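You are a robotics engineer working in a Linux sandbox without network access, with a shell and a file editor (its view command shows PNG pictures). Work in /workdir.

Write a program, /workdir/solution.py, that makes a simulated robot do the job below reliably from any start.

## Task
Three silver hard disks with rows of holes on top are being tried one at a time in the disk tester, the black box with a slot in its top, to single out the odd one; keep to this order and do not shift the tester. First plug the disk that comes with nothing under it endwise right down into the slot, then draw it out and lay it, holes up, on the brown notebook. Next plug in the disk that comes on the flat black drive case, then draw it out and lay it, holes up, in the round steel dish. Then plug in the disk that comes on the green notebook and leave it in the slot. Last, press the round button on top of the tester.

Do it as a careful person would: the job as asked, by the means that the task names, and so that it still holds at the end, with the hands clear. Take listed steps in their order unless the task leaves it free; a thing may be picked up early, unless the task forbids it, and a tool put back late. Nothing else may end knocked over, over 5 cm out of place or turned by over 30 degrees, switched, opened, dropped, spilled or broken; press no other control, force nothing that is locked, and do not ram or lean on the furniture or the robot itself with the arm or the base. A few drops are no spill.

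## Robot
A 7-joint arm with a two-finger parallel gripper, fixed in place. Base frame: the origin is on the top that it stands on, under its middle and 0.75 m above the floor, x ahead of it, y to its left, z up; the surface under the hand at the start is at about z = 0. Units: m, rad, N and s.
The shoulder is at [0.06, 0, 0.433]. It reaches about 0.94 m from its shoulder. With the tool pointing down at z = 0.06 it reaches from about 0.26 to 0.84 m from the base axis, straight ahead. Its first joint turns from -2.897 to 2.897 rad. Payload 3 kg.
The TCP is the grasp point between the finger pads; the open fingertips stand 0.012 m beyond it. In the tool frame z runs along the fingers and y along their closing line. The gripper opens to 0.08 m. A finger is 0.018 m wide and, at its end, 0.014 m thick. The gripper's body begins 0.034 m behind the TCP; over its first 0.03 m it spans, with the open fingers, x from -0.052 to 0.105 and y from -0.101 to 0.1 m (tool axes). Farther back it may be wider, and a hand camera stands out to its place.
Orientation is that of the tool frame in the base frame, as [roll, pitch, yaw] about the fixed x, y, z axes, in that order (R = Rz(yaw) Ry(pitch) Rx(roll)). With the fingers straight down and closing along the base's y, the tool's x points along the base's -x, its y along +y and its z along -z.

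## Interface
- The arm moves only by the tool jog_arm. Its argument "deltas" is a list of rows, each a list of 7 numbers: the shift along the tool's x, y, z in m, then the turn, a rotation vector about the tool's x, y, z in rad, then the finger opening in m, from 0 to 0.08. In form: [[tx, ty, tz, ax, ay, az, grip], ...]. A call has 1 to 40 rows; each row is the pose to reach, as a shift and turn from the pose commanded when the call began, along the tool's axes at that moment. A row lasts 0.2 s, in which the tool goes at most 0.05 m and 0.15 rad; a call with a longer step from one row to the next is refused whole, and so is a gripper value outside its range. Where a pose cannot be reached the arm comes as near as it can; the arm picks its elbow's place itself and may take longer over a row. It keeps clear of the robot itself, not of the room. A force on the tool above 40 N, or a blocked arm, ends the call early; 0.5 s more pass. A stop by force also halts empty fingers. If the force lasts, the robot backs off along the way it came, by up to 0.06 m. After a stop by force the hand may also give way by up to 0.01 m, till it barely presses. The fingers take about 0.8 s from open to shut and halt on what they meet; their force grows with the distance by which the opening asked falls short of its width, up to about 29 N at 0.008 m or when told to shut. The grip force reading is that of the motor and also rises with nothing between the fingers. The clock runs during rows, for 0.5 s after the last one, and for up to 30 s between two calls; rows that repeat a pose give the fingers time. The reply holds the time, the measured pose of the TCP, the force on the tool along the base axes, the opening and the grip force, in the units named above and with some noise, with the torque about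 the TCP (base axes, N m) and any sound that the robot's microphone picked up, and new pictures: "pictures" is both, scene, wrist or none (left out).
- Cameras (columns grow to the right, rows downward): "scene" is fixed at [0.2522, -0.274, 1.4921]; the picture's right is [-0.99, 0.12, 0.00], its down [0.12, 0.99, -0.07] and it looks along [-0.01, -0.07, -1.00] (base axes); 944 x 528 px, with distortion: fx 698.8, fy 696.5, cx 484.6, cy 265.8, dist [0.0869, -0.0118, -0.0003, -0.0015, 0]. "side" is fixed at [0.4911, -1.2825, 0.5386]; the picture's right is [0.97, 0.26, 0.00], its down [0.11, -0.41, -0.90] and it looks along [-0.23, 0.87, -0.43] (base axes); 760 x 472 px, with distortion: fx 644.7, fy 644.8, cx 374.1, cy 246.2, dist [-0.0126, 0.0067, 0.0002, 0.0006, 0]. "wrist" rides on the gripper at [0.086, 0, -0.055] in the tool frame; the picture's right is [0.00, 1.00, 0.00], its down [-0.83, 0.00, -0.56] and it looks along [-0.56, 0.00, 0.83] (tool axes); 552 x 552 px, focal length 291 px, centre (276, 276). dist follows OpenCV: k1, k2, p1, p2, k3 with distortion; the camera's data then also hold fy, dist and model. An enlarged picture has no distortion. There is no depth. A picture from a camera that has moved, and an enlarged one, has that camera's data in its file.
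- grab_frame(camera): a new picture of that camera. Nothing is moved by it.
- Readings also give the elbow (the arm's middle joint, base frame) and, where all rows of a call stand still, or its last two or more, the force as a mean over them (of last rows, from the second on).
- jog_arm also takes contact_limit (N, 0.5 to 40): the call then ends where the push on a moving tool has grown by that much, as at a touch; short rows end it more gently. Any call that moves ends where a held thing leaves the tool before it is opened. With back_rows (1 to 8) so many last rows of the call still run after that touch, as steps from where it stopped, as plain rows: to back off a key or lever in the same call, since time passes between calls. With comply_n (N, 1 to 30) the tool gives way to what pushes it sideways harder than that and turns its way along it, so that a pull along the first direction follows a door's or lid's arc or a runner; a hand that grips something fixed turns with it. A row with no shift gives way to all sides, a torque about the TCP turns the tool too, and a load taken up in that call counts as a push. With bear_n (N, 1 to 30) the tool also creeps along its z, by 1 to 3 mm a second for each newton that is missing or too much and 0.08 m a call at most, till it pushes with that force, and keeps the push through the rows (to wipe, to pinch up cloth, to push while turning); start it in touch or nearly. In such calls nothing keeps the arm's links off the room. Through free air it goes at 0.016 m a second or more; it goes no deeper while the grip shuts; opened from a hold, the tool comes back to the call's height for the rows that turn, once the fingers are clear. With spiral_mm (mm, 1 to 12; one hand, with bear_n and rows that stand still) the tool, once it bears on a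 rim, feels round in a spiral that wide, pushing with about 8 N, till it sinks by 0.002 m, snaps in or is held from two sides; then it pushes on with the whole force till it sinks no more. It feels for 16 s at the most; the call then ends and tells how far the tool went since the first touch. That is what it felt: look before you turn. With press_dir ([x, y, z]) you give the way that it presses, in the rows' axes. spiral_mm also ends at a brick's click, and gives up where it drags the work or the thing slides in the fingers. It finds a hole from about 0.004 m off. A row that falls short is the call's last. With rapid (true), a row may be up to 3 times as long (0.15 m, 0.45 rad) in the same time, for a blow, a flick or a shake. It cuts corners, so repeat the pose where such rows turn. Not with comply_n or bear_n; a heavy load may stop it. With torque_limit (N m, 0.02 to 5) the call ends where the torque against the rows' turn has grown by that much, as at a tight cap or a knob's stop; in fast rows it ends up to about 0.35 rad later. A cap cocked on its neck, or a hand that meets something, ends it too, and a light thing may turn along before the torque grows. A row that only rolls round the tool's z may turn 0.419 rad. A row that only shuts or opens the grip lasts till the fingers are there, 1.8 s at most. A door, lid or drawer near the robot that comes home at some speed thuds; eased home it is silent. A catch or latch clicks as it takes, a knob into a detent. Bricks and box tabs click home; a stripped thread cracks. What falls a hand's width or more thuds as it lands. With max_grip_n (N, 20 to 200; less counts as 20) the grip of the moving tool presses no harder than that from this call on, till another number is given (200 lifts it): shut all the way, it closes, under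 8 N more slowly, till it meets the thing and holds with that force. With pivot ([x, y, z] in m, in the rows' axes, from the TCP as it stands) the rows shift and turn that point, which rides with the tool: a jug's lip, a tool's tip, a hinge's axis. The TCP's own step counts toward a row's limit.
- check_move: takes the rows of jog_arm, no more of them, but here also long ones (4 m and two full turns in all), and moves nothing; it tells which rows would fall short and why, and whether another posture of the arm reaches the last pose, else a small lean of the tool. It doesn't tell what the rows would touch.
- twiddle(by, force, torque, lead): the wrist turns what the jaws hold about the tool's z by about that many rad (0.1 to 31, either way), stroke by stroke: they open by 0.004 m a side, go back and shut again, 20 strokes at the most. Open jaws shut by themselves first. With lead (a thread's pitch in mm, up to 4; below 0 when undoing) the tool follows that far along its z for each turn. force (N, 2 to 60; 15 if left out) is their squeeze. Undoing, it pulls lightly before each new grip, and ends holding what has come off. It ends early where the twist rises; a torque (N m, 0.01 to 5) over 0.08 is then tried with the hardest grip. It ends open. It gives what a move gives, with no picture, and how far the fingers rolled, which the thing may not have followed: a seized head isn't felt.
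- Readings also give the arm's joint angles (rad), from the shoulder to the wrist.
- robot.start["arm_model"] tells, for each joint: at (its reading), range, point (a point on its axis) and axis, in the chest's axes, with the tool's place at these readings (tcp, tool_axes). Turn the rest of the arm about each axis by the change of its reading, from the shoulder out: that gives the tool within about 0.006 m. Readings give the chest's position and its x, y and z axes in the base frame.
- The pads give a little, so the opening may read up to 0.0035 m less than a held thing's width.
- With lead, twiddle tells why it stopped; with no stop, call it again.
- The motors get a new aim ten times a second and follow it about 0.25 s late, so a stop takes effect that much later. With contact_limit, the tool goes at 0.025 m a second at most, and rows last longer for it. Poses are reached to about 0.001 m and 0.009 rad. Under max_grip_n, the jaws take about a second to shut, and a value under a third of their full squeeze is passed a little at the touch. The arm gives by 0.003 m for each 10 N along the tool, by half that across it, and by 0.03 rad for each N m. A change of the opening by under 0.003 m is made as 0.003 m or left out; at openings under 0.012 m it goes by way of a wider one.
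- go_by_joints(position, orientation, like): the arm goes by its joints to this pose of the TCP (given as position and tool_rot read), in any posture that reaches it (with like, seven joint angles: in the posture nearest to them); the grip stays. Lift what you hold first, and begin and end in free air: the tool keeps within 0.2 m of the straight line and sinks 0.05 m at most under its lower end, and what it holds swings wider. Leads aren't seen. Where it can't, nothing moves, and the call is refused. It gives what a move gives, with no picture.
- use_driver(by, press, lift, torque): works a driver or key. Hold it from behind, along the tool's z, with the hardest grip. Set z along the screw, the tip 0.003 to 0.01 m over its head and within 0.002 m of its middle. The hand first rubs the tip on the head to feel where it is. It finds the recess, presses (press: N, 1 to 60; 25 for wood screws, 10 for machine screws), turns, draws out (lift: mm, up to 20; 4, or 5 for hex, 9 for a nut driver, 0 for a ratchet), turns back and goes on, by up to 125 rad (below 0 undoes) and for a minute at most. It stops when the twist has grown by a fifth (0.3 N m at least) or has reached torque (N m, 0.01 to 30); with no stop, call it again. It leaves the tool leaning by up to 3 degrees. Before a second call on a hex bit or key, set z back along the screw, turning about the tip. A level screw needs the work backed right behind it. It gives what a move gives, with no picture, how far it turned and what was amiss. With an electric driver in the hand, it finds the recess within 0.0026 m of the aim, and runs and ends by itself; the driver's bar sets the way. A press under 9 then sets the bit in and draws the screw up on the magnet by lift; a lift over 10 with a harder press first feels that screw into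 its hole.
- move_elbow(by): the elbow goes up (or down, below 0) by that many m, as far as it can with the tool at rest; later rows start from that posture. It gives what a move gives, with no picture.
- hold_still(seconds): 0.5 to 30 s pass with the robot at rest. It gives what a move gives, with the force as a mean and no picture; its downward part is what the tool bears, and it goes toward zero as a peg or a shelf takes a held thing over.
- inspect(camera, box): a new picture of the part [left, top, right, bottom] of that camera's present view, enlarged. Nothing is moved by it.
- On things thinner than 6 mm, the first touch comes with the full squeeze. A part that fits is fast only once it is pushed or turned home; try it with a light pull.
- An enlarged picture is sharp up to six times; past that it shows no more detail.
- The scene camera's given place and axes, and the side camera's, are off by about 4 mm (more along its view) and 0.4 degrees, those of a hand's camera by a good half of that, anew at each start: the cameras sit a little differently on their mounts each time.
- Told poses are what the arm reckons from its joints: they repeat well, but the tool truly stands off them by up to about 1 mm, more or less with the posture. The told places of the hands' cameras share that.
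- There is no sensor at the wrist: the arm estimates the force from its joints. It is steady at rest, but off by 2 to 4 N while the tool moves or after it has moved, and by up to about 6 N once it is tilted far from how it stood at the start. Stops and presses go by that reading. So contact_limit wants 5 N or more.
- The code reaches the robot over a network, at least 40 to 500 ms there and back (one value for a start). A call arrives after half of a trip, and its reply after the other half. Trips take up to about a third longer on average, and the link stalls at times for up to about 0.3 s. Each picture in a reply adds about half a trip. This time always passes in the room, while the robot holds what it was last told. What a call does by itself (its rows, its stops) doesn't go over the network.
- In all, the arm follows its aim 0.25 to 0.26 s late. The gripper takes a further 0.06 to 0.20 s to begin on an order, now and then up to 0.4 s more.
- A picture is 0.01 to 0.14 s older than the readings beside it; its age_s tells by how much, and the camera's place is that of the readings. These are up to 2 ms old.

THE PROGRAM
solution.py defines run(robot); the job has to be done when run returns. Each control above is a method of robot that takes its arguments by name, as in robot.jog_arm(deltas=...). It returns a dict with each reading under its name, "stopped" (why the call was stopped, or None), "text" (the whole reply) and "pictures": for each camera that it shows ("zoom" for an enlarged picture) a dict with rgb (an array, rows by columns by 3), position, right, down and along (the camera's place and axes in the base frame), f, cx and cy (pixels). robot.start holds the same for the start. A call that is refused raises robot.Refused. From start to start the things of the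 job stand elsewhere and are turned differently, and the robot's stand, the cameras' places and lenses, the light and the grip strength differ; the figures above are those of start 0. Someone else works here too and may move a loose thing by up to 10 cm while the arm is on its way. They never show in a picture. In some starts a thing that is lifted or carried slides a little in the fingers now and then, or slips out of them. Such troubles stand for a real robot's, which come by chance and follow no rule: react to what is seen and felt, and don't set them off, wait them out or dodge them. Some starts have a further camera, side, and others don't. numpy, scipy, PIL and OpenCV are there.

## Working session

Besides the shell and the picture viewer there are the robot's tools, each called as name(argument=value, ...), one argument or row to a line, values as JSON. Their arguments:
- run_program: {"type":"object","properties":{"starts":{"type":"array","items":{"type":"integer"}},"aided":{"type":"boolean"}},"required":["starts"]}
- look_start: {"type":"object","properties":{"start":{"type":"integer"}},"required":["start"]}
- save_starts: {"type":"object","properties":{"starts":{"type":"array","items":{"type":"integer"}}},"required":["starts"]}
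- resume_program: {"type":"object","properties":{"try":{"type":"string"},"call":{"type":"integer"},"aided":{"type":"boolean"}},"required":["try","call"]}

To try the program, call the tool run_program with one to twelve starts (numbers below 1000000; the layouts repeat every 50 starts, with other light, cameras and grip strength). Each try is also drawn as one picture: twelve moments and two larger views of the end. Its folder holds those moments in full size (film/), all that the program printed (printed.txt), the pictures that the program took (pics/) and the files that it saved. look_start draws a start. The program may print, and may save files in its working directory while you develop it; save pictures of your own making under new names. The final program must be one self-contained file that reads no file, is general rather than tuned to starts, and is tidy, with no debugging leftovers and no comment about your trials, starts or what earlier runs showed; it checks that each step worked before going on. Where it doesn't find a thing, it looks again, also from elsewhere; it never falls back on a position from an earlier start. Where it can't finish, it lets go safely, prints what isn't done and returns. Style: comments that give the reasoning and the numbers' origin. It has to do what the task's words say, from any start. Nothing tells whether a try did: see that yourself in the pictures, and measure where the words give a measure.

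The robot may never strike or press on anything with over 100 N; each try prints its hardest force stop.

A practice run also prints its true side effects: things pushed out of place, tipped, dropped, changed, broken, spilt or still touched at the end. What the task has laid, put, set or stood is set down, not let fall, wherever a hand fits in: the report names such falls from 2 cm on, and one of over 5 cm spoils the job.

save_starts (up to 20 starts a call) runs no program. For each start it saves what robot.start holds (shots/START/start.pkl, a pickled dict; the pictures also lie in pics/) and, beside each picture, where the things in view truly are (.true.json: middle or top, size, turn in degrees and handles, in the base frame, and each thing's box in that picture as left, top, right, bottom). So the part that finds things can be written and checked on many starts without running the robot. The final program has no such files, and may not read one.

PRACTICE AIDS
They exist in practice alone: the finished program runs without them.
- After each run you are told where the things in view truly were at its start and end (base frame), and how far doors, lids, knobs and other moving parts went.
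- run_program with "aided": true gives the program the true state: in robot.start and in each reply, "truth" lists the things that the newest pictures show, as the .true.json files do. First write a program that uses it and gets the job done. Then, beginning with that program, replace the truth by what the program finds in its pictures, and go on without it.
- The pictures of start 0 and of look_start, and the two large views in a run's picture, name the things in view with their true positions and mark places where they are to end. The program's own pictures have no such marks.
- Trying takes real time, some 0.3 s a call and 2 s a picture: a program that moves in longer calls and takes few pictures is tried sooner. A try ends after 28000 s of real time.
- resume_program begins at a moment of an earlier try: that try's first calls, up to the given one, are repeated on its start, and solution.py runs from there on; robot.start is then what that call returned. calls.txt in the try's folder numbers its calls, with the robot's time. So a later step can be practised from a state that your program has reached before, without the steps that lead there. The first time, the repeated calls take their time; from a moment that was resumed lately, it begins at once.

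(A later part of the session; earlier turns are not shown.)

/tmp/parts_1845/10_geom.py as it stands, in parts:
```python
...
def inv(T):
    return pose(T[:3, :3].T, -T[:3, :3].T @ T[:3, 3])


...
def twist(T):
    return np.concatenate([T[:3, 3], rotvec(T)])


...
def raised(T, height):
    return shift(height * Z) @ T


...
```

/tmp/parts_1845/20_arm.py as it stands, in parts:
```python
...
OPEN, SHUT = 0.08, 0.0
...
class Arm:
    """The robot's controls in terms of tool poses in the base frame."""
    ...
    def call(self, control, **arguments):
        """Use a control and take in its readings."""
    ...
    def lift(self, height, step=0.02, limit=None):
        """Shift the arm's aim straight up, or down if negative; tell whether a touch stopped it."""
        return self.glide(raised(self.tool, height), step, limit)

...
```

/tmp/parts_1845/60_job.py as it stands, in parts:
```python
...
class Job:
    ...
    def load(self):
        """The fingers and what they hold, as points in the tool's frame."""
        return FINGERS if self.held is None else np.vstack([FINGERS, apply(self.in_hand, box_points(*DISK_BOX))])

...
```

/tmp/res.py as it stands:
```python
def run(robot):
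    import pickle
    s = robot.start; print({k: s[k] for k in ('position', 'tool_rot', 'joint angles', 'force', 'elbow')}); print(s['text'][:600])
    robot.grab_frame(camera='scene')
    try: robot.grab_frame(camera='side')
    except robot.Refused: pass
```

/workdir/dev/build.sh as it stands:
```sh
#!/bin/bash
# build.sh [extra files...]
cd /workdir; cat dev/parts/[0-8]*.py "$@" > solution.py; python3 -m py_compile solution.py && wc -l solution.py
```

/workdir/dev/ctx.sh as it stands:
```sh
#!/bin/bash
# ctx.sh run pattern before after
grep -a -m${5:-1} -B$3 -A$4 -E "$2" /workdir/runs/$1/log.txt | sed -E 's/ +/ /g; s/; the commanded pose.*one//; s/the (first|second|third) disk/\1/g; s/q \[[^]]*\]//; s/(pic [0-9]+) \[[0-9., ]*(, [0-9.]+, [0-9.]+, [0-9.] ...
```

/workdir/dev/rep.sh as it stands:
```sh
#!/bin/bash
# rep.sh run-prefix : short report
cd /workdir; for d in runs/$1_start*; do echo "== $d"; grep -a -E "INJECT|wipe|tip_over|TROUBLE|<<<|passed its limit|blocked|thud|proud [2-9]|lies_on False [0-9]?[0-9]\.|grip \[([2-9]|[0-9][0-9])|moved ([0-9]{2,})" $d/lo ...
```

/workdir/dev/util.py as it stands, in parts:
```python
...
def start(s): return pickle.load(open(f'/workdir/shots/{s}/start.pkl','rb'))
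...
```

run_program(
  starts=[65,73,110,111,112,113,114,116],
  aided=true,
)

```text
start 65: the program ran to its end; ended at 465 s after 338 calls; force stops 0; side effects: none; picture: runs/046_start65/film.png
truly, at the start (base frame, m): spare disk middle [0.279, -0.216, 0.005], turned 45.0 degrees; disk tester bay top [0.693, 0.057, 0.02], turned -45.0 degrees; brown notebook middle [0.328, -0.038, 0.004], turned -57.0 degrees; spare disk middle [0.386, -0.322, 0.021], turned 45.0 degrees; steel parts dish middle [0.766, -0.196, 0.021], turned 57.0 degrees; spare disk middle [0.506, -0.442, 0.012], turned 45.0 degrees; test button middle [0.695, 0.009, 0.055], slid to -0.0 (shut 0.0, open 0.002); usb stick middle [0.587, 0.29, 0.328], turned 15.0 degrees; speaker volume knob middle [0.448, 0.307, 0.222], turned to 0.0 degrees (shut 0.0, open 270.0); black power adapter middle [0.542, 0.189, 0.039], turned -45.0 degrees; paint brush middle [0.721, 0.227, 0.331], turned 41.0 degrees; power strip middle [0.539, 0.185, 0.021], turned -45.0 degrees; disk tester cord middle [0.619, 0.16, 0.031]; small white plug middle [0.435, 0.18, 0.004], turned 109.0 degrees; usb stick middle [0.672, 0.318, 0.328], turned 55.0 degrees; disk tester middle [0.686, 0.05, 0.028], turned -45.0 degrees
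truly, at the end (base frame, m): spare disk middle [0.33, -0.037, 0.013], turned -147.0 degrees; disk tester bay top [0.693, 0.057, 0.02], turned -45.0 degrees; brown notebook middle [0.328, -0.038, 0.004], turned -57.0 degrees; spare disk middle [0.763, -0.195, 0.026], turned -1.0 degrees; steel parts dish middle [0.765, -0.196, 0.021], turned 56.0 degrees; spare disk middle [0.694, 0.057, 0.076], turned -132.0 degrees; test button middle [0.695, 0.01, 0.055], slid to -0.0 (shut 0.0, open 0.002); disk tester middle [0.686, 0.05, 0.028], turned -45.0 degrees; disk tester cord middle [0.619, 0.16, 0.031]; laptop battery middle [0.58, -0.268, 0.009], turned -40.0 degrees; black power adapter middle [0.542, 0.189, 0.039], turned -45.0 degrees; power strip middle [0.539, 0.185, 0.021], turned -45.0 degrees; power strip switch middle [0.603, 0.25, 0.045], turned to -12.0 degrees (shut -12.0, open 12.0); small white plug middle [0.435, 0.18, 0.004], turned 109.0 degrees; brown notebook cover middle [0.328, -0.038, 0.008], turned to -0.0 degrees (shut 0.0, open 180.0); black micro plug middle [0.472, 0.241, 0.004], turned -137.0 degrees
truly, parts that move: test button slides from 0 (shut) to 2 (open) mm: -0 at the start, -0 to 1 on the way, -0 at the end; speaker volume knob turns from 0 (shut) to 270 (open) degrees: 0 at the start, 0 to 0 on the way, 0 at the end; brown notebook cover turns from 0 (shut) to 180 (open) degrees: -0 at the start, -0 to -0 on the way, -0 at the end; green notebook cover turns from 0 (shut) to 180 (open) degrees: -0 at the start, -0 to -0 on the way, -0 at the end; power strip switch turns from -12 (shut) to 12 (open) degrees: -12 at the start, -12 to -12 on the way, -12 at the end
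Trouble: the disk slipped out of the fingers.
The job is done.

start 73: the program ran to its end; ended at 554 s after 354 calls; force stops 0; side effects: none; picture: runs/046_start73/film.png
truly, at the start (base frame, m): spare disk middle [0.045, -0.35, 0.005], turned 0.0 degrees; disk tester bay top [0.53, -0.45, 0.02], turned -90.0 degrees; brown notebook middle [0.13, -0.209, 0.004], turned 100.0 degrees; spare disk middle [0.045, -0.5, 0.021], turned 0.0 degrees; steel parts dish middle [0.56, -0.648, 0.021], turned 135.0 degrees; spare disk middle [0.045, -0.67, 0.012], turned 0.0 degrees; test button middle [0.498, -0.485, 0.055], slid to -0.0 (shut 0.0, open 0.002); external drive middle [0.05, -0.5, 0.008], turned -90.0 degrees; laptop battery middle [0.22, -0.6, 0.009], turned -85.0 degrees; green notebook cover middle [0.03, -0.681, 0.007], turned to -0.0 degrees (shut 0.0, open 180.0); green notebook middle [0.03, -0.68, 0.003], turned -90.0 degrees; brown notebook cover middle [0.13, -0.209, 0.008], turned to -0.0 degrees (shut 0.0, open 180.0)
truly, at the end (base frame, m): spare disk middle [0.134, -0.211, 0.013], turned 130.0 degrees; disk tester bay top [0.53, -0.45, 0.02], turned -90.0 degrees; brown notebook middle [0.129, -0.209, 0.004], turned 100.0 degrees; spare disk middle [0.559, -0.647, 0.028], turned -60.0 degrees; steel parts dish middle [0.561, -0.648, 0.021], turned 135.0 degrees; spare disk middle [0.531, -0.451, 0.076], turned -177.0 degrees; test button middle [0.498, -0.485, 0.055], slid to -0.0 (shut 0.0, open 0.002); disk tester middle [0.52, -0.45, 0.028], turned -90.0 degrees; disk tester cord middle [0.551, -0.325, 0.031]; laptop battery middle [0.22, -0.6, 0.009], turned -85.0 degrees; black power adapter middle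 [0.517, -0.25, 0.039], turned -90.0 degrees; power strip middle [0.512, -0.25, 0.021], turned -90.0 degrees; power strip switch middle [0.604, -0.25, 0.045], turned to -12.0 degrees (shut -12.0, open 12.0); small white plug middle [0.434, -0.181, 0.004], turned 64.0 degrees; black micro plug middle [0.504, -0.164, 0.004], turned 177.0 degrees; sponge middle [0.67, -0.49, 0.339]
truly, parts that move: test button slides from 0 (shut) to 2 (open) mm: -0 at the start, -0 to 1 on the way, -0 at the end; green notebook cover turns from 0 (shut) to 180 (open) degrees: -0 at the start, -0 to -0 on the way, -0 at the end; brown notebook cover turns from 0 (shut) to 180 (open) degrees: -0 at the start, -0 to -0 on the way, -0 at the end; speaker volume knob turns from 0 (shut) to 270 (open) degrees: 0 at the start, 0 to 0 on the way, 0 at the end; power strip switch turns from -12 (shut) to 12 (open) degrees: -12 at the start, -12 to -12 on the way, -12 at the end; bottom left parts cabinet drawer slides from 0 (shut) to 125 (open) mm: 0 at the start, 0 to 0 on the way, 0 at the end; top blue drawer tower drawer slides from 0 (shut) to 304 (open) mm: 0 at the start, 0 to 0 on the way, 0 at the end
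The job is done.

start 110: the program ran to its end; ended at 542 s after 337 calls; force stops 1, the hardest at 40 N; side effects: none; picture: runs/046_start110/film.png
truly, at the start (base frame, m): spare disk middle [0.279, -0.216, 0.005], turned 45.0 degrees; disk tester bay top [0.693, 0.057, 0.02], turned -45.0 degrees; brown notebook middle [0.326, -0.012, 0.004], turned -89.0 degrees; spare disk middle [0.386, -0.322, 0.021], turned 45.0 degrees; steel parts dish middle [0.767, -0.227, 0.021], turned 111.0 degrees; spare disk middle [0.506, -0.442, 0.012], turned 45.0 degrees; test button middle [0.695, 0.009, 0.055], slid to -0.0 (shut 0.0, open 0.002); external drive middle [0.389, -0.318, 0.008], turned -45.0 degrees; laptop battery middle [0.58, -0.268, 0.009], turned -40.0 degrees; green notebook cover middle [0.503, -0.46, 0.007], turned to -0.0 degrees (shut 0.0, open 180.0); green notebook middle [0.502, -0.459, 0.003], turned -45.0 degrees
truly, at the end (base frame, m): spare disk middle [0.329, -0.012, 0.013], turned -179.0 degrees; disk tester bay top [0.693, 0.057, 0.02], turned -45.0 degrees; brown notebook middle [0.326, -0.012, 0.004], turned -89.0 degrees; spare disk middle [0.766, -0.224, 0.028], turned -60.0 degrees; steel parts dish middle [0.767, -0.227, 0.021], turned 111.0 degrees; spare disk middle [0.694, 0.057, 0.076], turned -132.0 degrees; test button middle [0.695, 0.01, 0.055], slid to -0.0 (shut 0.0, open 0.002); disk tester middle [0.686, 0.05, 0.028], turned -45.0 degrees; disk tester cord middle [0.619, 0.16, 0.031]; laptop battery middle [0.58, -0.268, 0.009], turned -40.0 degrees; black power adapter middle [0.542, 0.189, 0.039], turned -45.0 degrees; power strip middle [0.539, 0.185, 0.021], turned -45.0 degrees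; power strip switch middle [0.603, 0.25, 0.045], turned to -12.0 degrees (shut -12.0, open 12.0); small white plug middle [0.435, 0.18, 0.004], turned 109.0 degrees; brown notebook cover middle [0.326, -0.012, 0.008], turned to -0.0 degrees (shut 0.0, open 180.0); sponge middle [0.82, 0.128, 0.339]
truly, parts that move: test button slides from 0 (shut) to 2 (open) mm: -0 at the start, -0 to 0.9 on the way, -0 at the end; green notebook cover turns from 0 (shut) to 180 (open) degrees: -0 at the start, -0 to -0 on the way, -0 at the end; speaker volume knob turns from 0 (shut) to 270 (open) degrees: 0 at the start, 0 to 0 on the way, 0 at the end; brown notebook cover turns from 0 (shut) to 180 (open) degrees: -0 at the start, -0 to -0 on the way, -0 at the end; power strip switch turns from -12 (shut) to 12 (open) degrees: -12 at the start, -12 to -12 on the way, -12 at the end; top blue drawer tower drawer slides from 0 (shut) to 304 (open) mm: 0 at the start, 0 to 0 on the way, 0 at the end
The job is done.

start 111: the program ran to its end; ended at 570 s after 374 calls; force stops 0; side effects: none; picture: runs/046_start111/film.png
truly, at the start (base frame, m): spare disk middle [0.279, -0.216, 0.005], turned 45.0 degrees; disk tester bay top [0.693, 0.057, 0.02], turned -45.0 degrees; brown notebook middle [0.398, 0.002, 0.004], turned 126.0 degrees; spare disk middle [0.386, -0.322, 0.021], turned 45.0 degrees; steel parts dish middle [0.759, -0.126, 0.021], turned 168.0 degrees; spare disk middle [0.506, -0.442, 0.012], turned 45.0 degrees; test button middle [0.695, 0.009, 0.055], slid to -0.0 (shut 0.0, open 0.002); usb stick middle [0.587, 0.29, 0.328], turned 15.0 degrees; speaker volume knob middle [0.448, 0.307, 0.222], turned to 0.0 degrees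 (shut 0.0, open 270.0); black power adapter middle [0.542, 0.189, 0.039], turned -45.0 degrees; pliers middle [0.557, 0.39, 0.331], turned 35.0 degrees; paint brush middle [0.721, 0.227, 0.331], turned 41.0 degrees; usb stick middle [0.672, 0.318, 0.328], turned 55.0 degrees; power strip middle [0.539, 0.185, 0.021], turned -45.0 degrees; small white plug middle [0.435, 0.18, 0.004], turned 109.0 degrees; disk tester cord middle [0.619, 0.16, 0.031]
truly, at the end (base frame, m): spare disk middle [0.396, 0.0, 0.013], turned 36.0 degrees; disk tester bay top [0.693, 0.057, 0.02], turned -45.0 degrees; brown notebook middle [0.398, 0.002, 0.004], turned 126.0 degrees; spare disk middle [0.758, -0.131, 0.025], turned 60.0 degrees; steel parts dish middle [0.759, -0.128, 0.021], turned 167.0 degrees; spare disk middle [0.695, 0.057, 0.076], turned -132.0 degrees; test button middle [0.695, 0.01, 0.055], slid to -0.0 (shut 0.0, open 0.002); disk tester middle [0.686, 0.05, 0.028], turned -45.0 degrees; disk tester cord middle [0.619, 0.16, 0.031]; laptop battery middle [0.58, -0.268, 0.009], turned -40.0 degrees; black power adapter middle [0.542, 0.189, 0.039], turned -45.0 degrees; brown notebook cover middle [0.398, 0.002, 0.008], turned to -0.0 degrees (shut 0.0, open 180.0); power strip middle [0.539, 0.185, 0.021], turned -45.0 degrees; power strip switch middle [0.603, 0.25, 0.045], turned to -12.0 degrees (shut -12.0, open 12.0); small white plug middle [0.435, 0.18, 0.004], turned 109.0 degrees; black micro plug middle [0.472, 0.241, 0.004], turned -137.0 degrees
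truly, parts that move: test button slides from 0 (shut) to 2 (open) mm: -0 at the start, -0 to 1 on the way, -0 at the end; speaker volume knob turns from 0 (shut) to 270 (open) degrees: 0 at the start, 0 to 0 on the way, 0 at the end; brown notebook cover turns from 0 (shut) to 180 (open) degrees: -0 at the start, -0 to -0 on the way, -0 at the end; green notebook cover turns from 0 (shut) to 180 (open) degrees: -0 at the start, -0 to -0 on the way, -0 at the end; power strip switch turns from -12 (shut) to 12 (open) degrees: -12 at the start, -12 to -12 on the way, -12 at the end
Trouble: the disk slipped out of the fingers.
Trouble: the second disk is not where it was.
The job is done.

start 112: the program ran to its end; ended at 506 s after 364 calls; force stops 0; side effects: none; picture: runs/046_start112/film.png
truly, at the start (base frame, m): spare disk middle [0.35, 0.045, 0.005], turned 90.0 degrees; disk tester bay top [0.45, 0.53, 0.02], turned 0.0 degrees; brown notebook middle [0.315, 0.215, 0.004], turned -17.0 degrees; spare disk middle [0.5, 0.045, 0.021], turned 90.0 degrees; steel parts dish middle [0.679, 0.562, 0.021], turned -14.0 degrees; spare disk middle [0.67, 0.045, 0.012], turned 90.0 degrees; test button middle [0.485, 0.498, 0.055], slid to -0.0 (shut 0.0, open 0.002); disk tester middle [0.45, 0.52, 0.028], turned 0.0 degrees; brown notebook cover middle [0.315, 0.215, 0.008], turned to -0.0 degrees (shut 0.0, open 180.0); black power adapter middle [0.25, 0.517, 0.039], turned 0.0 degrees; disk tester cord middle [0.325, 0.551, 0.031]; power strip middle [0.25, 0.512, 0.021], turned 0.0 degrees; usb stick middle [0.21, 0.62, 0.328], turned 60.0 degrees; paint brush middle [0.35, 0.67, 0.331], turned 86.0 degrees; small white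 plug middle [0.181, 0.434, 0.004], turned 154.0 degrees; speaker volume knob middle [0.1, 0.534, 0.222], turned to 0.0 degrees (shut 0.0, open 270.0)
truly, at the end (base frame, m): spare disk middle [0.316, 0.218, 0.013], turned -107.0 degrees; disk tester bay top [0.45, 0.53, 0.02], turned 0.0 degrees; brown notebook middle [0.315, 0.215, 0.004], turned -17.0 degrees; spare disk middle [0.677, 0.559, 0.026], turned 59.0 degrees; steel parts dish middle [0.679, 0.561, 0.021], turned -15.0 degrees; spare disk middle [0.451, 0.532, 0.076], turned -87.0 degrees; test button middle [0.485, 0.498, 0.055], slid to -0.0 (shut 0.0, open 0.002); disk tester middle [0.45, 0.52, 0.028], turned 0.0 degrees; disk tester cord middle [0.325, 0.551, 0.031]; laptop battery middle [0.6, 0.22, 0.009], turned 5.0 degrees; black power adapter middle [0.25, 0.517, 0.039], turned 0.0 degrees; power strip middle [0.25, 0.512, 0.021], turned 0.0 degrees; brown notebook cover middle [0.316, 0.215, 0.008], turned to -0.0 degrees (shut 0.0, open 180.0); power strip switch middle [0.25, 0.604, 0.045], turned to -12.0 degrees (shut -12.0, open 12.0); small white plug middle [0.181, 0.434, 0.004], turned 154.0 degrees; black micro plug middle [0.164, 0.504, 0.004], turned -92.0 degrees
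truly, parts that move: test button slides from 0 (shut) to 2 (open) mm: -0 at the start, -0 to 1.1 on the way, -0 at the end; brown notebook cover turns from 0 (shut) to 180 (open) degrees: -0 at the start, -0 to -0 on the way, -0 at the end; speaker volume knob turns from 0 (shut) to 270 (open) degrees: 0 at the start, 0 to 0 on the way, 0 at the end; green notebook cover turns from 0 (shut) to 180 (open) degrees: -0 at the start, -0 to -0 on the way, -0 at the end; power strip switch turns from -12 (shut) to 12 (open) degrees: -12 at the start, -12 to -12 on the way, -12 at the end; bottom left parts cabinet drawer slides from 0 (shut) to 125 (open) mm: 0 at the start, 0 to 0 on the way, 0 at the end; top blue drawer tower drawer slides from 0 (shut) to 304 (open) mm: 0 at the start, 0 to 0 on the way, 0 at the end; third left parts cabinet drawer slides from 0 (shut) to 125 (open) mm: 0 at the start, 0 to 0 on the way, 0 at the end
The job is done.

start 113: the program ran to its end; ended at 672 s after 448 calls; force stops 0; side effects: none; picture: runs/046_start113/film.png
truly, at the start (base frame, m): spare disk middle [0.35, 0.045, 0.005], turned 90.0 degrees; disk tester bay top [0.45, 0.53, 0.02], turned 0.0 degrees; brown notebook middle [0.211, 0.132, 0.004], turned 116.0 degrees; spare disk middle [0.5, 0.045, 0.021], turned 90.0 degrees; steel parts dish middle [0.644, 0.497, 0.021], turned 172.0 degrees; spare disk middle [0.67, 0.045, 0.012], turned 90.0 degrees; test button middle [0.485, 0.498, 0.055], slid to -0.0 (shut 0.0, open 0.002); speaker volume knob middle [0.1, 0.534, 0.222], turned to 0.0 degrees (shut 0.0, open 270.0); black power adapter middle [0.25, 0.517, 0.039], turned 0.0 degrees; usb stick middle [0.21, 0.62, 0.328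], turned 60.0 degrees; power strip middle [0.25, 0.512, 0.021], turned 0.0 degrees; small white plug middle [0.181, 0.434, 0.004], turned 154.0 degrees; disk tester cord middle [0.325, 0.551, 0.031]; black usb plug middle [0.138, 0.411, 0.004], turned -92.0 degrees; black micro plug middle [0.164, 0.504, 0.004], turned -92.0 degrees; power strip switch middle [0.25, 0.604, 0.045], turned to -12.0 degrees (shut -12.0, open 12.0)
truly, at the end (base frame, m): spare disk middle [0.213, 0.133, 0.013], turned -154.0 degrees; disk tester bay top [0.45, 0.531, 0.02], turned 0.0 degrees; brown notebook middle [0.211, 0.132, 0.004], turned 116.0 degrees; spare disk middle [0.642, 0.495, 0.027], turned 59.0 degrees; steel parts dish middle [0.645, 0.496, 0.021], turned 172.0 degrees; spare disk middle [0.451, 0.531, 0.076], turned -87.0 degrees; test button middle [0.485, 0.498, 0.055], slid to -0.0 (shut 0.0, open 0.002); disk tester middle [0.45, 0.52, 0.028], turned 0.0 degrees; disk tester cord middle [0.325, 0.551, 0.031]; laptop battery middle [0.6, 0.22, 0.009], turned 5.0 degrees; black power adapter middle [0.25, 0.517, 0.039], turned 0.0 degrees; power strip middle [0.25, 0.512, 0.021], turned 0.0 degrees; power strip switch middle [0.25, 0.604, 0.045], turned to -12.0 degrees (shut -12.0, open 12.0); small white plug middle [0.181, 0.434, 0.004], turned 154.0 degrees; sponge middle [0.49, 0.67, 0.339]; black micro plug middle [0.164, 0.504, 0.004], turned -92.0 degrees
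truly, parts that move: test button slides from 0 (shut) to 2 (open) mm: -0 at the start, -0 to 1.1 on the way, -0 at the end; speaker volume knob turns from 0 (shut) to 270 (open) degrees: 0 at the start, 0 to 0 on the way, 0 at the end; power strip switch turns from -12 (shut) to 12 (open) degrees: -12 at the start, -12 to -12 on the way, -12 at the end; brown notebook cover turns from 0 (shut) to 180 (open) degrees: -0 at the start, -0 to -0 on the way, -0 at the end; green notebook cover turns from 0 (shut) to 180 (open) degrees: -0 at the start, -0 to -0 on the way, -0 at the end
Trouble: the disk slipped out of the fingers.
Trouble: the disk slipped out of the fingers.
Trouble: the fingertips did not meet what was seen.
Trouble: the disk slipped out of the fingers.
Trouble: the disk slipped out of the fingers.
Trouble: the disk slipped out of the fingers.
The job is done.

start 114: the program ran to its end; ended at 469 s after 357 calls; force stops 0; side effects: none; picture: runs/046_start114/film.png
truly, at the start (base frame, m): spare disk middle [0.244, -0.18, 0.005], turned 45.0 degrees; disk tester bay top [0.658, 0.092, 0.02], turned -45.0 degrees; brown notebook middle [0.338, -0.021, 0.004], turned -150.0 degrees; spare disk middle [0.35, -0.286, 0.021], turned 45.0 degrees; steel parts dish middle [0.771, -0.052, 0.021], turned 135.0 degrees; spare disk middle [0.47, -0.406, 0.012], turned 45.0 degrees; test button middle [0.66, 0.045, 0.055], slid to -0.0 (shut 0.0, open 0.002); external drive middle [0.354, -0.283, 0.008], turned -45.0 degrees; green notebook cover middle [0.467, -0.424, 0.007], turned to -0.0 degrees (shut 0.0, open 180.0); green notebook middle [0.467, -0.424, 0.003], turned -45.0 degrees; laptop battery middle [0.545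, -0.232, 0.009], turned -40.0 degrees; brown notebook cover middle [0.338, -0.021, 0.008], turned to -0.0 degrees (shut 0.0, open 180.0)
truly, at the end (base frame, m): spare disk middle [0.339, -0.023, 0.013], turned 120.0 degrees; disk tester bay top [0.658, 0.092, 0.02], turned -45.0 degrees; brown notebook middle [0.337, -0.021, 0.004], turned -150.0 degrees; spare disk middle [0.77, -0.055, 0.028], turned 59.0 degrees; steel parts dish middle [0.771, -0.052, 0.021], turned 135.0 degrees; spare disk middle [0.659, 0.092, 0.076], turned -132.0 degrees; test button middle [0.66, 0.045, 0.055], slid to -0.0 (shut 0.0, open 0.002); disk tester middle [0.651, 0.085, 0.028], turned -45.0 degrees; disk tester cord middle [0.584, 0.196, 0.031]; laptop battery middle [0.545, -0.232, 0.009], turned -40.0 degrees; black power adapter middle [0.507, 0.224, 0.039], turned -45.0 degrees; power strip middle [0.503, 0.221, 0.021], turned -45.0 degrees; brown notebook cover middle [0.337, -0.022, 0.008], turned to -0.0 degrees (shut 0.0, open 180.0); power strip switch middle [0.568, 0.286, 0.045], turned to -12.0 degrees (shut -12.0, open 12.0); small white plug middle [0.399, 0.215, 0.004], turned 109.0 degrees; black micro plug middle [0.437, 0.277, 0.004], turned -137.0 degrees
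truly, parts that move: test button slides from 0 (shut) to 2 (open) mm: -0 at the start, -0 to 1 on the way, -0 at the end; green notebook cover turns from 0 (shut) to 180 (open) degrees: -0 at the start, -0 to -0 on the way, -0 at the end; brown notebook cover turns from 0 (shut) to 180 (open) degrees: -0 at the start, -0 to -0 on the way, -0 at the end; speaker volume knob turns from 0 (shut) to 270 (open) degrees: 0 at the start, 0 to 0 on the way, 0 at the end; power strip switch turns from -12 (shut) to 12 (open) degrees: -12 at the start, -12 to -12 on the way, -12 at the end
The job is done.

start 116: the program ran to its end; ended at 513 s after 359 calls; force stops 0; side effects: none; picture: runs/046_start116/film.png
truly, at the start (base frame, m): spare disk middle [0.35, 0.045, 0.005], turned 90.0 degrees; disk tester bay top [0.45, 0.53, 0.02], turned 0.0 degrees; brown notebook middle [0.21, 0.227, 0.004], turned 125.0 degrees; spare disk middle [0.5, 0.045, 0.021], turned 90.0 degrees; steel parts dish middle [0.662, 0.419, 0.021], turned -65.0 degrees; spare disk middle [0.67, 0.045, 0.012], turned 90.0 degrees; test button middle [0.485, 0.498, 0.055], slid to -0.0 (shut 0.0, open 0.002); external drive middle [0.5, 0.05, 0.008], turned 0.0 degrees; laptop battery middle [0.6, 0.22, 0.009], turned 5.0 degrees; green notebook cover middle [0.68, 0.03, 0.007], turned to -0.0 degrees (shut 0.0, open 180.0); green notebook middle [0.68, 0.03, 0.003], turned 0.0 degrees; brown notebook cover middle [0.21, 0.227, 0.008], turned to -0.0 degrees (shut 0.0, open 180.0)
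truly, at the end (base frame, m): spare disk middle [0.212, 0.229, 0.013], turned -145.0 degrees; disk tester bay top [0.45, 0.53, 0.02], turned 0.0 degrees; brown notebook middle [0.21, 0.227, 0.004], turned 125.0 degrees; spare disk middle [0.659, 0.42, 0.027], turned 0.0 degrees; steel parts dish middle [0.662, 0.419, 0.021], turned -65.0 degrees; spare disk middle [0.451, 0.531, 0.076], turned -87.0 degrees; test button middle [0.485, 0.498, 0.055], slid to -0.0 (shut 0.0, open 0.002); disk tester middle [0.45, 0.52, 0.028], turned 0.0 degrees; disk tester cord middle [0.325, 0.551, 0.031]; laptop battery middle [0.6, 0.22, 0.009], turned 5.0 degrees; black power adapter middle [0.25, 0.517, 0.039], turned 0.0 degrees; power strip middle [0.25, 0.512, 0.021], turned 0.0 degrees; small white plug middle [0.181, 0.434, 0.004], turned 154.0 degrees; brown notebook cover middle [0.21, 0.227, 0.008], turned to -0.0 degrees (shut 0.0, open 180.0); sponge middle [0.49, 0.67, 0.339]; black micro plug middle [0.164, 0.504, 0.004], turned -92.0 degrees
truly, parts that move: test button slides from 0 (shut) to 2 (open) mm: -0 at the start, -0 to 1.2 on the way, -0 at the end; green notebook cover turns from 0 (shut) to 180 (open) degrees: -0 at the start, -0 to -0 on the way, -0 at the end; brown notebook cover turns from 0 (shut) to 180 (open) degrees: -0 at the start, -0 to -0 on the way, -0 at the end; speaker volume knob turns from 0 (shut) to 270 (open) degrees: 0 at the start, 0 to 0 on the way, 0 at the end
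Trouble: the disk slipped out of the fingers.
The job is done.
```

```bash
cd /workdir; dev/rep.sh 046 150 22; W=170 dev/ctx.sh 046_start110 ">>" 6 4 | head -120
```

```text
== runs/046_start110
[ 87 136] >> jog_arm stopped in row 2: the force on the tool passed its limit at 40 N (the readings are from after the stop) []
== runs/046_start111
[ 17 13] sight first pic 12 0.81 moved 10.7 at [-101.1 -470.3 18.2] err [0.4 1. 6.2] tilt 0.0/0 <<<
[ 19 15] sight first pic 13 0.82 moved 0.7 at [-101.7 -470. 18.2] err [0.3 1.6 6.2] tilt 0.0/0 <<<
[ 23 21] sight first pic 14 0.81 moved 4.3 at [-104.5 -467.2 16.9] err [0.3 5.5 4.9] tilt 0.0/0 <<<
[ 26 25] sight first pic 15 0.82 moved 5.9 at [ -98.8 -468.5 16.7] err [3.3 0.6 4.7] tilt 0.0/0 <<<
[ 29 29] sight first pic 16 0.83 moved 3.7 at [-100.9 -470.9 18.3] err [0.2 0.4 6.3] tilt 0.0/0 <<<
[158 210] TROUBLE in look : the disk slipped out of the fingers pic 49 scores [0.45, 0.38, 0.39, 0.39]
[161 214] TROUBLE in sight : second is not where it was pic 50 scores []
[175 250] search second wrist pic 53 [0.45, 0.43, 0.42, 0.42, 0.42, 0.48, 0.81, 0.75, 0.76, 0.76, 0.76, 0.76, 0.76, 0.76] -> [(0.76, [412.0, -134.0, 4
[180 264] TROUBLE in sight : second is not where it was pic 54 scores []
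[183 272] TROUBLE in sight : second is not where it was pic 55 scores []
== runs/046_start112
[ 23 18] sight first pic 17 0.98 moved 17.5 at [ -83.1 -473.3 12. ] err [1.6 2.2 0. ] tilt 0.0/0
[ 36 36] sight first pic 21 moved 95.9 at [-114.3 -567.7 12. ] err [ 2.8 -1. 0. ] tilt 0.0/0
[ 63 83] sight the tester pic 26 0.87 moved 12.6 at [10.8 5.7 0.9] err [-1.7 0.6 -1.1]
== runs/046_start113
[ 55 73] TROUBLE in lower : the disk slipped out of the fingers pic 22 scores []
[ 58 77] sight first pic 23 moved 189.8 at [-113.2 -296.8 12.2] err [0.2 0.4 0.2] tilt 0.0/0
[139 196] TROUBLE in travel : the disk slipped out of the fingers pic 42 scores []
[142 199] sight first pic 43 moved 244.9 at [ -26.4 -403.1 8.2] err [-0.4 -0.3 -1.9] tilt 167.4/167
[148 217] TROUBLE in drag : the fingertips did not meet what was seen pic 44 scores []
[151 222] sight first pic 45 moved 125.0 at [ -96.8 -312.4 2. ] err [-0.5 1.1 -0. ] tilt 180.0/180
[151 222] grip [2]
[164 244] TROUBLE in pick : the disk slipped out of the fingers pic 48 scores []
[167 248] sight first pic 49 moved 47.7 at [ -96.2 -314.2 1.1] err [ 1.1 -0.5 -0.7] tilt 177.9/180
[167 248] grip [2]
[222 331] sight second pic 64 0.97 moved 18.5 at [ 62.6 -492.5 27.9] err [ 0.6 0.7 -0.1] tilt 0.0/0
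[256 381] TROUBLE in pick : the disk slipped out of the fingers pic 72 scores []
[259 384] TROUBLE in sight : second is not where it was pic 73 scores []
[360 541] TROUBLE in travel : the disk slipped out of the fingers pic 101 scores []
[363 545] sight third pic 102 moved 63.9 at [ 219.3 -491.6 18.4] err [ 0.3 0.3 -0.6] tilt 0.0/0
== runs/046_start114
[ 18 17] sight first pic 12 0.92 moved 10.6 at [ -92.6 -474.1 15.2] err [ 0.8 -1.7 4.8] tilt 0.0/0 <<<
[ 20 19] sight first pic 13 0.91 moved 1.8 at [ -93.4 -472.4 15.5] err [ 1.4 -0. 5. ] tilt 0.0/0 <<<
[ 31 34] sight first pic 16 0.90 moved 5.9 at [ -96.8 -472.5 15.4] err [-1.1 2.4 5. ] tilt 0.0/0 <<<
[ 35 40] sight the tester pic 17 0.89 moved 11.8 at [ 9.9 5.1 -1.6] err [-0.4 -0.6 -2. ]
[ 35 40] grip [9]
== runs/046_start116
[ 18 17] sight first pic 12 0.96 moved 11.3 at [ -92.8 -488.9 12. ] err [0.8 1.2 0. ] tilt 0.0/0
[ 37 44] sight the tester pic 17 0.85 moved 14.0 at [ 7.7 -11.6 0. ] err [ 0.6 -1.4 -2. ]
[123 165] TROUBLE in pick : the disk slipped out of the fingers pic 39 scores []
[126 169] TROUBLE in sight : first is not where it was pic 40 scores []
== runs/046_start65
[ 17 14] sight first pic 12 0.97 moved 14.8 at [ -85.5 -478. 15.9] err [0.6 1.7 4.1] tilt 0.0/0
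[ 33 36] sight the tester pic 17 0.87 moved 12.7 at [12.5 1.7 0.3] err [-0. 0. -1.4]
[207 270] TROUBLE in travel : the disk slipped out of the fingers pic 61 scores []
[210 273] TROUBLE in sight : second is not where it was pic 62 scores []
[218 298] tip_over second
== runs/046_start73
[ 32 30] sight first pic 23 0.79 moved 1.6 at [ -94.6 -479. 8. ] err [4.5 0.3 0. ] tilt 0.0/0 <<<
[ 83 120] look pic 37 0.84 in hand [-1.6 -1. 4.6] [-0.2 0.3 -0.4] err [-0.3 0.8 -4.9] tilt 89.9/90 <<<
[103 147] look pic 42 0.86 in hand [-1.9 -1.3 3.9] [ 0.1 0.3 -0.3] err [-0.7 1.2 -4.6] tilt 89.8/90 <<<
[206 312] look pic 66 0.89 in hand [-2.5 -1.1 4.2] [-0. -0.8 -0.4] err [-0.9 0.4 -4.9] tilt 90.2/90 <<<
[208 315] sight second pic 67 0.87 moved 0.8 at [ 0.7 4.9 68.4] err [-1.1 0.3 -4.6] tilt 90.0/90 <<<
[209 315] sight second pic 68 0.87 moved 0.2 at [ 0.8 4.9 68.3] err [-1.1 0.2 -4.7] tilt 90.0/90 <<<
[214 324] look pic 70 0.86 in hand [-2. -1.2 3.8] [ 0.1 -0.3 -0.2] err [-1. 0.8 -5.2] tilt 89.7/90 <<<
[ 75 119] travel [ 1.2 -84.8 157.2]  gap 48 carry Ymin -296 Xmax 107 zmax 183
[ 76 119] look pic 28 0.89 in hand [0.2 0.1 3.8] [-0.1 0.2 0. ] err [-0. -0.3 -3. ] tilt 89.2/89
[ 76 119] sight the tester pic 28 0.81 moved 0.6 at [-0.1 -0.4 0. ] err [ 1. -0.5 -2. ]
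[ 78 121] look pic 29 0.84 in hand [0.1 1.2 3.7] [-0.1 0.3 0. ] err [-0.1 -1. -3.5] tilt 90.0/90
[ 78 121] sight the tester pic 29 0.79 moved 0.4 at [ 0.1 -0.8 0. ] err [ 0.9 -0.9 -2. ]
[ 82 130] lower True left 5.1 F 2.1
[ 87 136] >> jog_arm stopped in row 2: the force on the tool passed its limit at 40 N (the readings are from after the stop) []
[ 90 140] bear z 98.2 F 4.3 free -1.1 click False
[ 91 140] look pic 30 0.86 in hand [1.8 0.3 2. ] [-0.5 -1. -0.4] err [ 0.7 -1.1 -2.7] tilt 90.7/91
[ 93 143] sight first pic 31 0.86 moved 2.3 at [ 1.8 4.3 69.1] err [ 0.2 -1.1 -3.9] tilt 90.0/90
[ 93 143] proud -1.9
```

```bash
cd /workdir; sed -n 80,93p runs/046_start110/calls.txt | cut -c1-330; grep -a -h "bear" runs/046_*/log.txt | cut -c1-80 | head -40; W=150 dev/ctx.sh 046_start113 "fingertips did not" 10 4
```

```text
80 125.0 s jog_arm
81 126.2 s jog_arm
82 130.2 s jog_arm
83 131.4 s jog_arm
84 132.6 s jog_arm
85 133.8 s jog_arm
86 135.0 s jog_arm
87 136.5 s jog_arm
88 137.7 s jog_arm
89 138.9 s jog_arm
90 140.1 s jog_arm
91 140.4 s grab_frame
92 142.7 s jog_arm
93 143.0 s grab_frame
[ 90   140]    bear z 98.2 F 4.3 free -1.1 click False
[196   314]    bear z 97.6 F 4.9 free 0.0 click False
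[308   493]    bear z 94.8 F 2.0 free -1.2 click False
[ 88   111]    bear z 99.8 F 5.8 free 0.9 click False
[239   384]    bear z 100.3 F 6.1 free 0.1 click False
[346   530]    bear z 99.3 F 6.8 free 0.1 click False
[119   163]    bear z 100.3 F 3.3 free -0.1 click False
[225   308]    bear z 100.0 F 4.9 free -2.0 click False
[339   467]    bear z 100.2 F 3.5 free -0.7 click False
[126   177]    bear z 100.2 F 3.0 free -1.3 click False
[297   452]    bear z 100.2 F 3.8 free -2.1 click False
[420   627]    bear z 99.8 F 2.9 free -2.4 click False
[117   150]    bear z 98.4 F 2.0 free -1.8 click False
[223   291]    bear z 98.3 F 1.1 free -1.9 click False
[333   436]    bear z 99.1 F 1.7 free -1.1 click False
[ 93   122]    bear z 99.8 F 4.5 free -2.4 click False
[223   322]    bear z 100.0 F 4.6 free -2.0 click False
[329   468]    bear z 100.2 F 3.9 free -1.8 click False
[ 88   110]    bear z 99.6 F 2.9 free -2.8 click False
[194   252]    bear z 98.7 F 4.7 free -1.9 click False
[308   420]    bear z 99.4 F 5.7 free -0.7 click False
[ 96   140]    bear z 99.7 F 3.4 free -1.1 click False
[205   312]    bear z 99.9 F 2.5 free -1.4 click False
[319   493]    bear z 99.2 F 3.5 free -1.5 click False
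[142 199] lay first the brown notebook
[142 199] lies_on False 211.3 z -11.8 lean 167.4
[142 199] pick first
[142 199] grip []
[143 206] travel [ -39.1 -380.9 168.1]  gap 94 
[144 206] sight first pic 44 0.90 moved 1.5 at [ -26.7 -402.4 8.3] err [-0.6 0.5 -1.8] tilt 167.7/167
[144 206] drag first
[146 213] travel [ -28.5 -401.9 60.6]  gap 92 
[147 214] lower False left -0.1 F 0.2
[148 217] lower False left -0.1 F -0.2
[148 217] TROUBLE in drag : the fingertips did not meet what was seen pic 44 scores []
[148 217] recover
[151 222] search first wrist pic 45 [.., 0.71, 0.66, 0.39] [(0.77, [353.0, 218.0, -1.0], 'err [-0.5 1.1 -1.1] tilt 179.6/180')]
[151 222] sight first pic 45 moved 125.0 at [ -96.8 -312.4 2. ] err [-0.5 1.1 -0. ] tilt 180.0/180
[151 222] lay first the brown notebook
```

```bash
cd /workdir; cat > /tmp/probe.py <<'EOF'


def run(robot):
    arm = Arm(robot); arm.grip = SHUT
    print('start', arm.tool[2, 3], arm.push)
    for _ in range(6):
        stopped = arm.lift(-0.003)
        print(round(arm.tool[2, 3] * 1000, 1), arm.push, stopped)
        if stopped: break
EOF
cat dev/mkresume.py | head -20; dev/build.sh /tmp/probe.py; python3 - <<'EOF'
import pickle
s=pickle.load(open('/workdir/shots/0/start.pkl','rb')); print(s.keys())
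EOF
```

```text
"""mkresume.py RUN GRIP STEPS [disk]: builds solution.py to go on from just after a drop in that run."""
import sys,re,pickle,base64,subprocess; sys.path.insert(0,'/workdir/dev'); import util, numpy as np
run,grip,steps=sys.argv[1:4]; k=int(sys.argv[4]) if len(sys.argv)>4 else 0
n=int(run.split('start')[1])%50; st=util.start(n); o,ex,ey=util.bench(n)
log=open(f'/workdir/runs/{run}/log.txt').read(); m=re.search(r'mount \d \[([^]]*)\] \[([^]]*)\]',log)
mount=[float(x)/1000 for x in m[1].split()]+[np.radians(float(x)) for x in m[2].split(',')]
def last(name):
    m=re.search(rf'search {name} .*-> \[\([\d.]+, \[([^]]*)\]',log); return [float(x)/1000 for x in m[1].split(',')]
nb=[t for t in util.truth(n) if t['name']=='brown notebook']
S=dict(st={a:(np.array(st[a]).tolist() if a!='arm_model' else {b:np.array(v).tolist() for b,v in st[a].items()}) for a in ('arm_model','chest axes','chest position','position','tool_rot')},cams=list(st['pictures']),o=o.tolist(),ex=ex.tolist(),mount=[float(x) for x in mount],nb=last('the brown notebook'),nbyaw=float(np.radians(nb[0]['yaw'])) if nb else 0,dish=last('the dish'))
open('/tmp/res.py','w').write(f'''
_RS = {S!r}
def run(robot):
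    now = dict(robot.start); robot.start.update(_RS['st']); robot.start['pictures'] = dict.fromkeys(_RS['cams'])
    job = Job(robot); job.arm.note(now); B = job.bench = job.tester.pose = axes(np.array(_RS['ex']), Z, _RS['o'])
    job.eyes.mount = motion(np.array(_RS['mount'])); job.notebook.pose = level(*_RS['nb'][:2], 0, _RS['nbyaw']); job.dish.pose = level(*_RS['dish'][:2], 0, 0)
    for d, x, h in zip(job.disks, (-.1, .05, .22), (0, .016, .007)):
        under = B @ level(x, -.48, h, 0); d.pose = under @ HOLES_UP
        job.supports.append((under, [-0.046, -0.071, -h], [0.046, 0.061, 0]))
    for t in job.things: t.lost = False
1738 solution.py
dict_keys(['stopped', 'text', 't', 'position', 'tool_rot', 'force', 'ft_torque', 'opening', 'grasp_force', 'joint angles', 'elbow', 'chest position', 'chest axes', 'pictures', 'arm_model'])
```

resume_program(
  try="046_start110",
  call=82,
  aided=true,
)

```text
start 110: the program ran to its end; ended at 137 s after 5 calls; force stops 1, the hardest at 40 N; side effects: spare disk is still touched; picture: runs/047_start110/film.png
truly, at the start (base frame, m): spare disk middle [0.279, -0.216, 0.005], turned 45.0 degrees; disk tester bay top [0.693, 0.057, 0.02], turned -45.0 degrees; brown notebook middle [0.326, -0.012, 0.004], turned -89.0 degrees; spare disk middle [0.386, -0.322, 0.021], turned 45.0 degrees; steel parts dish middle [0.767, -0.227, 0.021], turned 111.0 degrees; spare disk middle [0.506, -0.442, 0.012], turned 45.0 degrees; test button middle [0.695, 0.009, 0.055], slid to -0.0 (shut 0.0, open 0.002); external drive middle [0.389, -0.318, 0.008], turned -45.0 degrees; laptop battery middle [0.58, -0.268, 0.009], turned -40.0 degrees; green notebook cover middle [0.503, -0.46, 0.007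], turned to -0.0 degrees (shut 0.0, open 180.0); green notebook middle [0.502, -0.459, 0.003], turned -45.0 degrees
truly, at the end (base frame, m): spare disk middle [0.695, 0.057, 0.076], turned -137.0 degrees; disk tester bay top [0.693, 0.057, 0.02], turned -45.0 degrees; brown notebook middle [0.326, -0.012, 0.004], turned -89.0 degrees; spare disk middle [0.386, -0.322, 0.021], turned 45.0 degrees; steel parts dish middle [0.767, -0.227, 0.021], turned 111.0 degrees; spare disk middle [0.506, -0.442, 0.012], turned 45.0 degrees; test button middle [0.695, 0.009, 0.055], slid to -0.0 (shut 0.0, open 0.002); disk tester middle [0.686, 0.05, 0.028], turned -45.0 degrees; disk tester cord middle [0.619, 0.16, 0.031]; black power adapter middle [0.542, 0.189, 0.039], turned -45.0 degrees; power strip middle [0.539, 0.185, 0.021], turned -45.0 degrees; power strip switch middle [0.603, 0.25, 0.045], turned to -12.0 degrees (shut -12.0, open 12.0); power strip cord middle [0.685, 0.314, 0.042]; sponge middle [0.82, 0.128, 0.339]; paint brush middle [0.721, 0.227, 0.331], turned 41.0 degrees; small white plug middle [0.435, 0.18, 0.004], turned 109.0 degrees
truly, parts that move: test button slides from 0 (shut) to 2 (open) mm: -0 at the start, -0 to -0 on the way, -0 at the end; green notebook cover turns from 0 (shut) to 180 (open) degrees: -0 at the start, -0 to -0 on the way, -0 at the end; speaker volume knob turns from 0 (shut) to 270 (open) degrees: 0 at the start, 0 to 0 on the way, 0 at the end; brown notebook cover turns from 0 (shut) to 180 (open) degrees: -0 at the start, -0 to -0 on the way, -0 at the end; power strip switch turns from -12 (shut) to 12 (open) degrees: -12 at the start, -12 to -12 on the way, -12 at the end
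start 0.1045 2.1
104.1 6.2 False
103.3 12.2 False
101.8 14.5 False
99.8 15.6 False
98.2 -0.3 True
```

```bash
cd /workdir; cat > /tmp/probe.py <<'EOF'


def run(robot):
    arm = Arm(robot); arm.grip = SHUT
    print('start', arm.tool[2, 3], arm.push)
    for k in range(14):
        way = twist(inv(arm.tool) @ raised(arm.tool, -0.003 if k < 3 else -0.0015))
        r = arm.call('jog_arm', deltas=[way.tolist() + [0.0]] * 2)
        print(r['position'], r['force'], r['ft_torque'], r['opening'], r['grasp_force'], r['stopped'], [l for l in r['text'].splitlines() if l.startswith('heard')])
        if r['stopped'] or r['force'][2] > 28: break
EOF
dev/build.sh /tmp/probe.py
```

```text
1739 solution.py
```

resume_program(
  try="046_start110",
  call=82,
  aided=true,
)

```text
start 110: the program ran to its end; ended at 147 s after 14 calls; force stops 0; side effects: spare disk is still touched; picture: runs/048_start110/film.png
truly, at the start (base frame, m): spare disk middle [0.279, -0.216, 0.005], turned 45.0 degrees; disk tester bay top [0.693, 0.057, 0.02], turned -45.0 degrees; brown notebook middle [0.326, -0.012, 0.004], turned -89.0 degrees; spare disk middle [0.386, -0.322, 0.021], turned 45.0 degrees; steel parts dish middle [0.767, -0.227, 0.021], turned 111.0 degrees; spare disk middle [0.506, -0.442, 0.012], turned 45.0 degrees; test button middle [0.695, 0.009, 0.055], slid to -0.0 (shut 0.0, open 0.002); external drive middle [0.389, -0.318, 0.008], turned -45.0 degrees; laptop battery middle [0.58, -0.268, 0.009], turned -40.0 degrees; green notebook cover middle [0.503, -0.46, 0.007], turned to -0.0 degrees (shut 0.0, open 180.0); green notebook middle [0.502, -0.459, 0.003], turned -45.0 degrees
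truly, at the end (base frame, m): spare disk middle [0.695, 0.057, 0.076], turned -134.0 degrees; disk tester bay top [0.693, 0.057, 0.02], turned -45.0 degrees; brown notebook middle [0.326, -0.012, 0.004], turned -89.0 degrees; spare disk middle [0.386, -0.322, 0.021], turned 45.0 degrees; steel parts dish middle [0.767, -0.227, 0.021], turned 111.0 degrees; spare disk middle [0.506, -0.442, 0.012], turned 45.0 degrees; test button middle [0.695, 0.009, 0.055], slid to -0.0 (shut 0.0, open 0.002); disk tester middle [0.686, 0.05, 0.028], turned -45.0 degrees; disk tester cord middle [0.619, 0.16, 0.031]; black power adapter middle [0.542, 0.189, 0.039], turned -45.0 degrees; power strip middle [0.539, 0.185, 0.021], turned -45.0 degrees; power strip switch middle [0.603, 0.25, 0.045], turned to -12.0 degrees (shut -12.0, open 12.0); power strip cord middle [0.685, 0.314, 0.042]; sponge middle [0.82, 0.128, 0.339]; small white plug middle [0.435, 0.18, 0.004], turned 109.0 degrees; black micro plug middle [0.472, 0.241, 0.004], turned -137.0 degrees
truly, parts that move: test button slides from 0 (shut) to 2 (open) mm: -0 at the start, -0 to -0 on the way, -0 at the end; green notebook cover turns from 0 (shut) to 180 (open) degrees: -0 at the start, -0 to -0 on the way, -0 at the end; power strip switch turns from -12 (shut) to 12 (open) degrees: -12 at the start, -12 to -12 on the way, -12 at the end
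start 0.1045 2.1
[0.6908, 0.0525, 0.1041] [-3.3, -1.5, 6.2] [0.18, -0.26, -0.02] 0.0715 21.2 None []
[0.691, 0.0525, 0.1033] [-3.4, -1.3, 12.2] [0.21, -0.35, -0.04] 0.0715 20.9 None []
[0.6912, 0.0527, 0.1018] [-3.1, -1.5, 14.5] [0.18, -0.38, 0.05] 0.0715 20.9 None []
[0.6907, 0.0521, 0.0998] [-2.7, -1.3, 13.3] [0.07, -0.28, 0.04] 0.0715 20.6 None []
[0.6909, 0.0523, 0.0998] [-2.8, -2.0, 15.2] [0.18, -0.24, 0.07] 0.0715 20.9 None []
[0.691, 0.0524, 0.099] [-2.4, -1.3, 18.2] [0.21, -0.21, 0.05] 0.0715 20.9 None []
[0.6915, 0.0528, 0.0974] [-2.2, -3.4, 18.7] [0.11, 0.0, 0.2] 0.071 20.9 None []
[0.6915, 0.0525, 0.0964] [-2.3, -1.4, 19.2] [0.2, -0.09, 0.14] 0.0715 20.4 None []
[0.6912, 0.0526, 0.0947] [-3.1, -1.6, 20.6] [0.19, -0.09, 0.14] 0.0715 20.8 None []
[0.6914, 0.0525, 0.0935] [-2.7, -1.8, 18.9] [0.15, -0.08, 0.15] 0.0715 20.9 None []
[0.6912, 0.0524, 0.0914] [-0.2, -1.1, 16.5] [0.27, -0.33, 0.09] 0.0713 20.9 None []
[0.6913, 0.0523, 0.0901] [-1.9, -1.9, 17.6] [0.29, -0.13, -0.11] 0.0718 21.2 None []
[0.6912, 0.0526, 0.088] [-0.2, 1.0, 7.2] [-0.14, 0.16, 0.0] 0.071 17.9 None []
[0.6907, 0.0522, 0.0864] [-3.2, -2.0, 18.0] [0.25, -0.2, -0.07] 0.0715 20.7 None []
```

```bash
cd /workdir; ls runs/046_start110; for s in 110 65 116 73; do tail -9 runs/046_start$s/log.txt | cut -c1-170; echo; done; tail -14 runs/046_start110/calls.txt
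```

```text
calls.txt
film
film.png
log.txt
pics
printed.txt
solution.py
[322   514]   lies_on True 2.6 z -0.1 lean 7.2
[322   514]  push_button
[326   523]   travel [   0.7 -104.1  155.2] q [-0.   0.5  0.   2.2  1.3  0.3  1.1] gap 65 
[327   523]   sight the tester pic 89 0.76 moved 1.0 at [-0.2  0.1  0. ] err [ 1.3 -0.  -2. ]
[327   523]   press
[331   531]    travel [ 33.7 -31.9 100.9] q [-0.7  1.   0.7  2.   0.4 -0.   1.7] gap 53 
[332   533]    lower False left -0.1 F 1.7
[333   536]    >> jog_arm stopped in row 7: the force on the tool changed by as much as was asked; the commanded pose now lies on the row's line, as far along as the tool
[333   536]    lower True left 9.5 F 2.5

[323   440]   lies_on True 2.3 z -0.5 lean 2.6
[323   440]  push_button
[327   448]   travel [   0.2 -104.1  154.9] q [-0.   0.5  0.   2.2  1.3  0.3  1.1] gap 65 
[328   448]   sight the tester pic 92 0.84 moved 0.8 at [-0.1  0.3 -0.6] err [ 0.1  0.3 -2. ]
[328   448]   press
[332   455]    travel [ 34.8 -31.2 101. ] q [-0.7  1.   0.7  2.   0.3 -0.   1.7] gap 56 
[333   457]    lower False left -0.7 F 0.6
[334   459]    >> jog_arm stopped in row 6: the force on the tool changed by as much as was asked; the commanded pose now lies on the row's line, as far along as the tool
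[334   459]    lower True left 9.7 F 1.2

[344   488]   lies_on True 1.9 z -0.6 lean 0.0
[344   488]  push_button
[348   496]   travel [   0.4 -102.   155.7] q [ 0.9  0.5 -0.   2.1  1.3  0.3  1.2] gap 64 
[349   496]   sight the tester pic 95 0.79 moved 0.7 at [-0.1  0.5  0. ] err [ 0.5 -0.9 -2. ]
[349   496]   press
[353   504]    travel [ 35.5 -30.3 101.7] q [ 0.2  1.   0.6  2.   0.4 -0.   1.7] gap 54 
[354   506]    lower False left -0.1 F -0.1
[355   508]    >> jog_arm stopped in row 7: the force on the tool changed by as much as was asked; the commanded pose now lies on the row's line, as far along as the tool
[355   508]    lower True left 8.7 F 0.7

[336   522]   lies_on True 2.2 z -0.2 lean 0.0
[336   522]  push_button
[343   535]   travel [   1.5 -103.5  155.3] q [-0.9  0.5 -0.   2.1  1.2  0.4  1.1] gap 65 
[344   535]   sight the tester pic 98 0.80 moved 1.0 at [0.1 0.6 0. ] err [ 0.6  0.9 -2. ]
[344   535]   press
[348   544]    travel [ 34.8 -30.3 100.9] q [-1.5  1.   0.7  1.9  0.3  0.1  1.7] gap 53 
[349   546]    lower False left 0.1 F 2.4
[350   548]    >> jog_arm stopped in row 6: the force on the tool changed by as much as was asked; the commanded pose now lies on the row's line, as far along as the tool
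[350   548]    lower True left 9.7 F 3.0

324 519.0 s go_by_joints
325 520.9 s go_by_joints
326 522.8 s go_by_joints
327 523.2 s grab_frame
328 525.4 s jog_arm
329 528.0 s go_by_joints
330 529.8 s go_by_joints
331 531.4 s jog_arm
332 533.4 s jog_arm
333 535.5 s jog_arm
334 536.7 s jog_arm
335 538.3 s jog_arm
336 540.7 s jog_arm
337 542.1 s jog_arm
```

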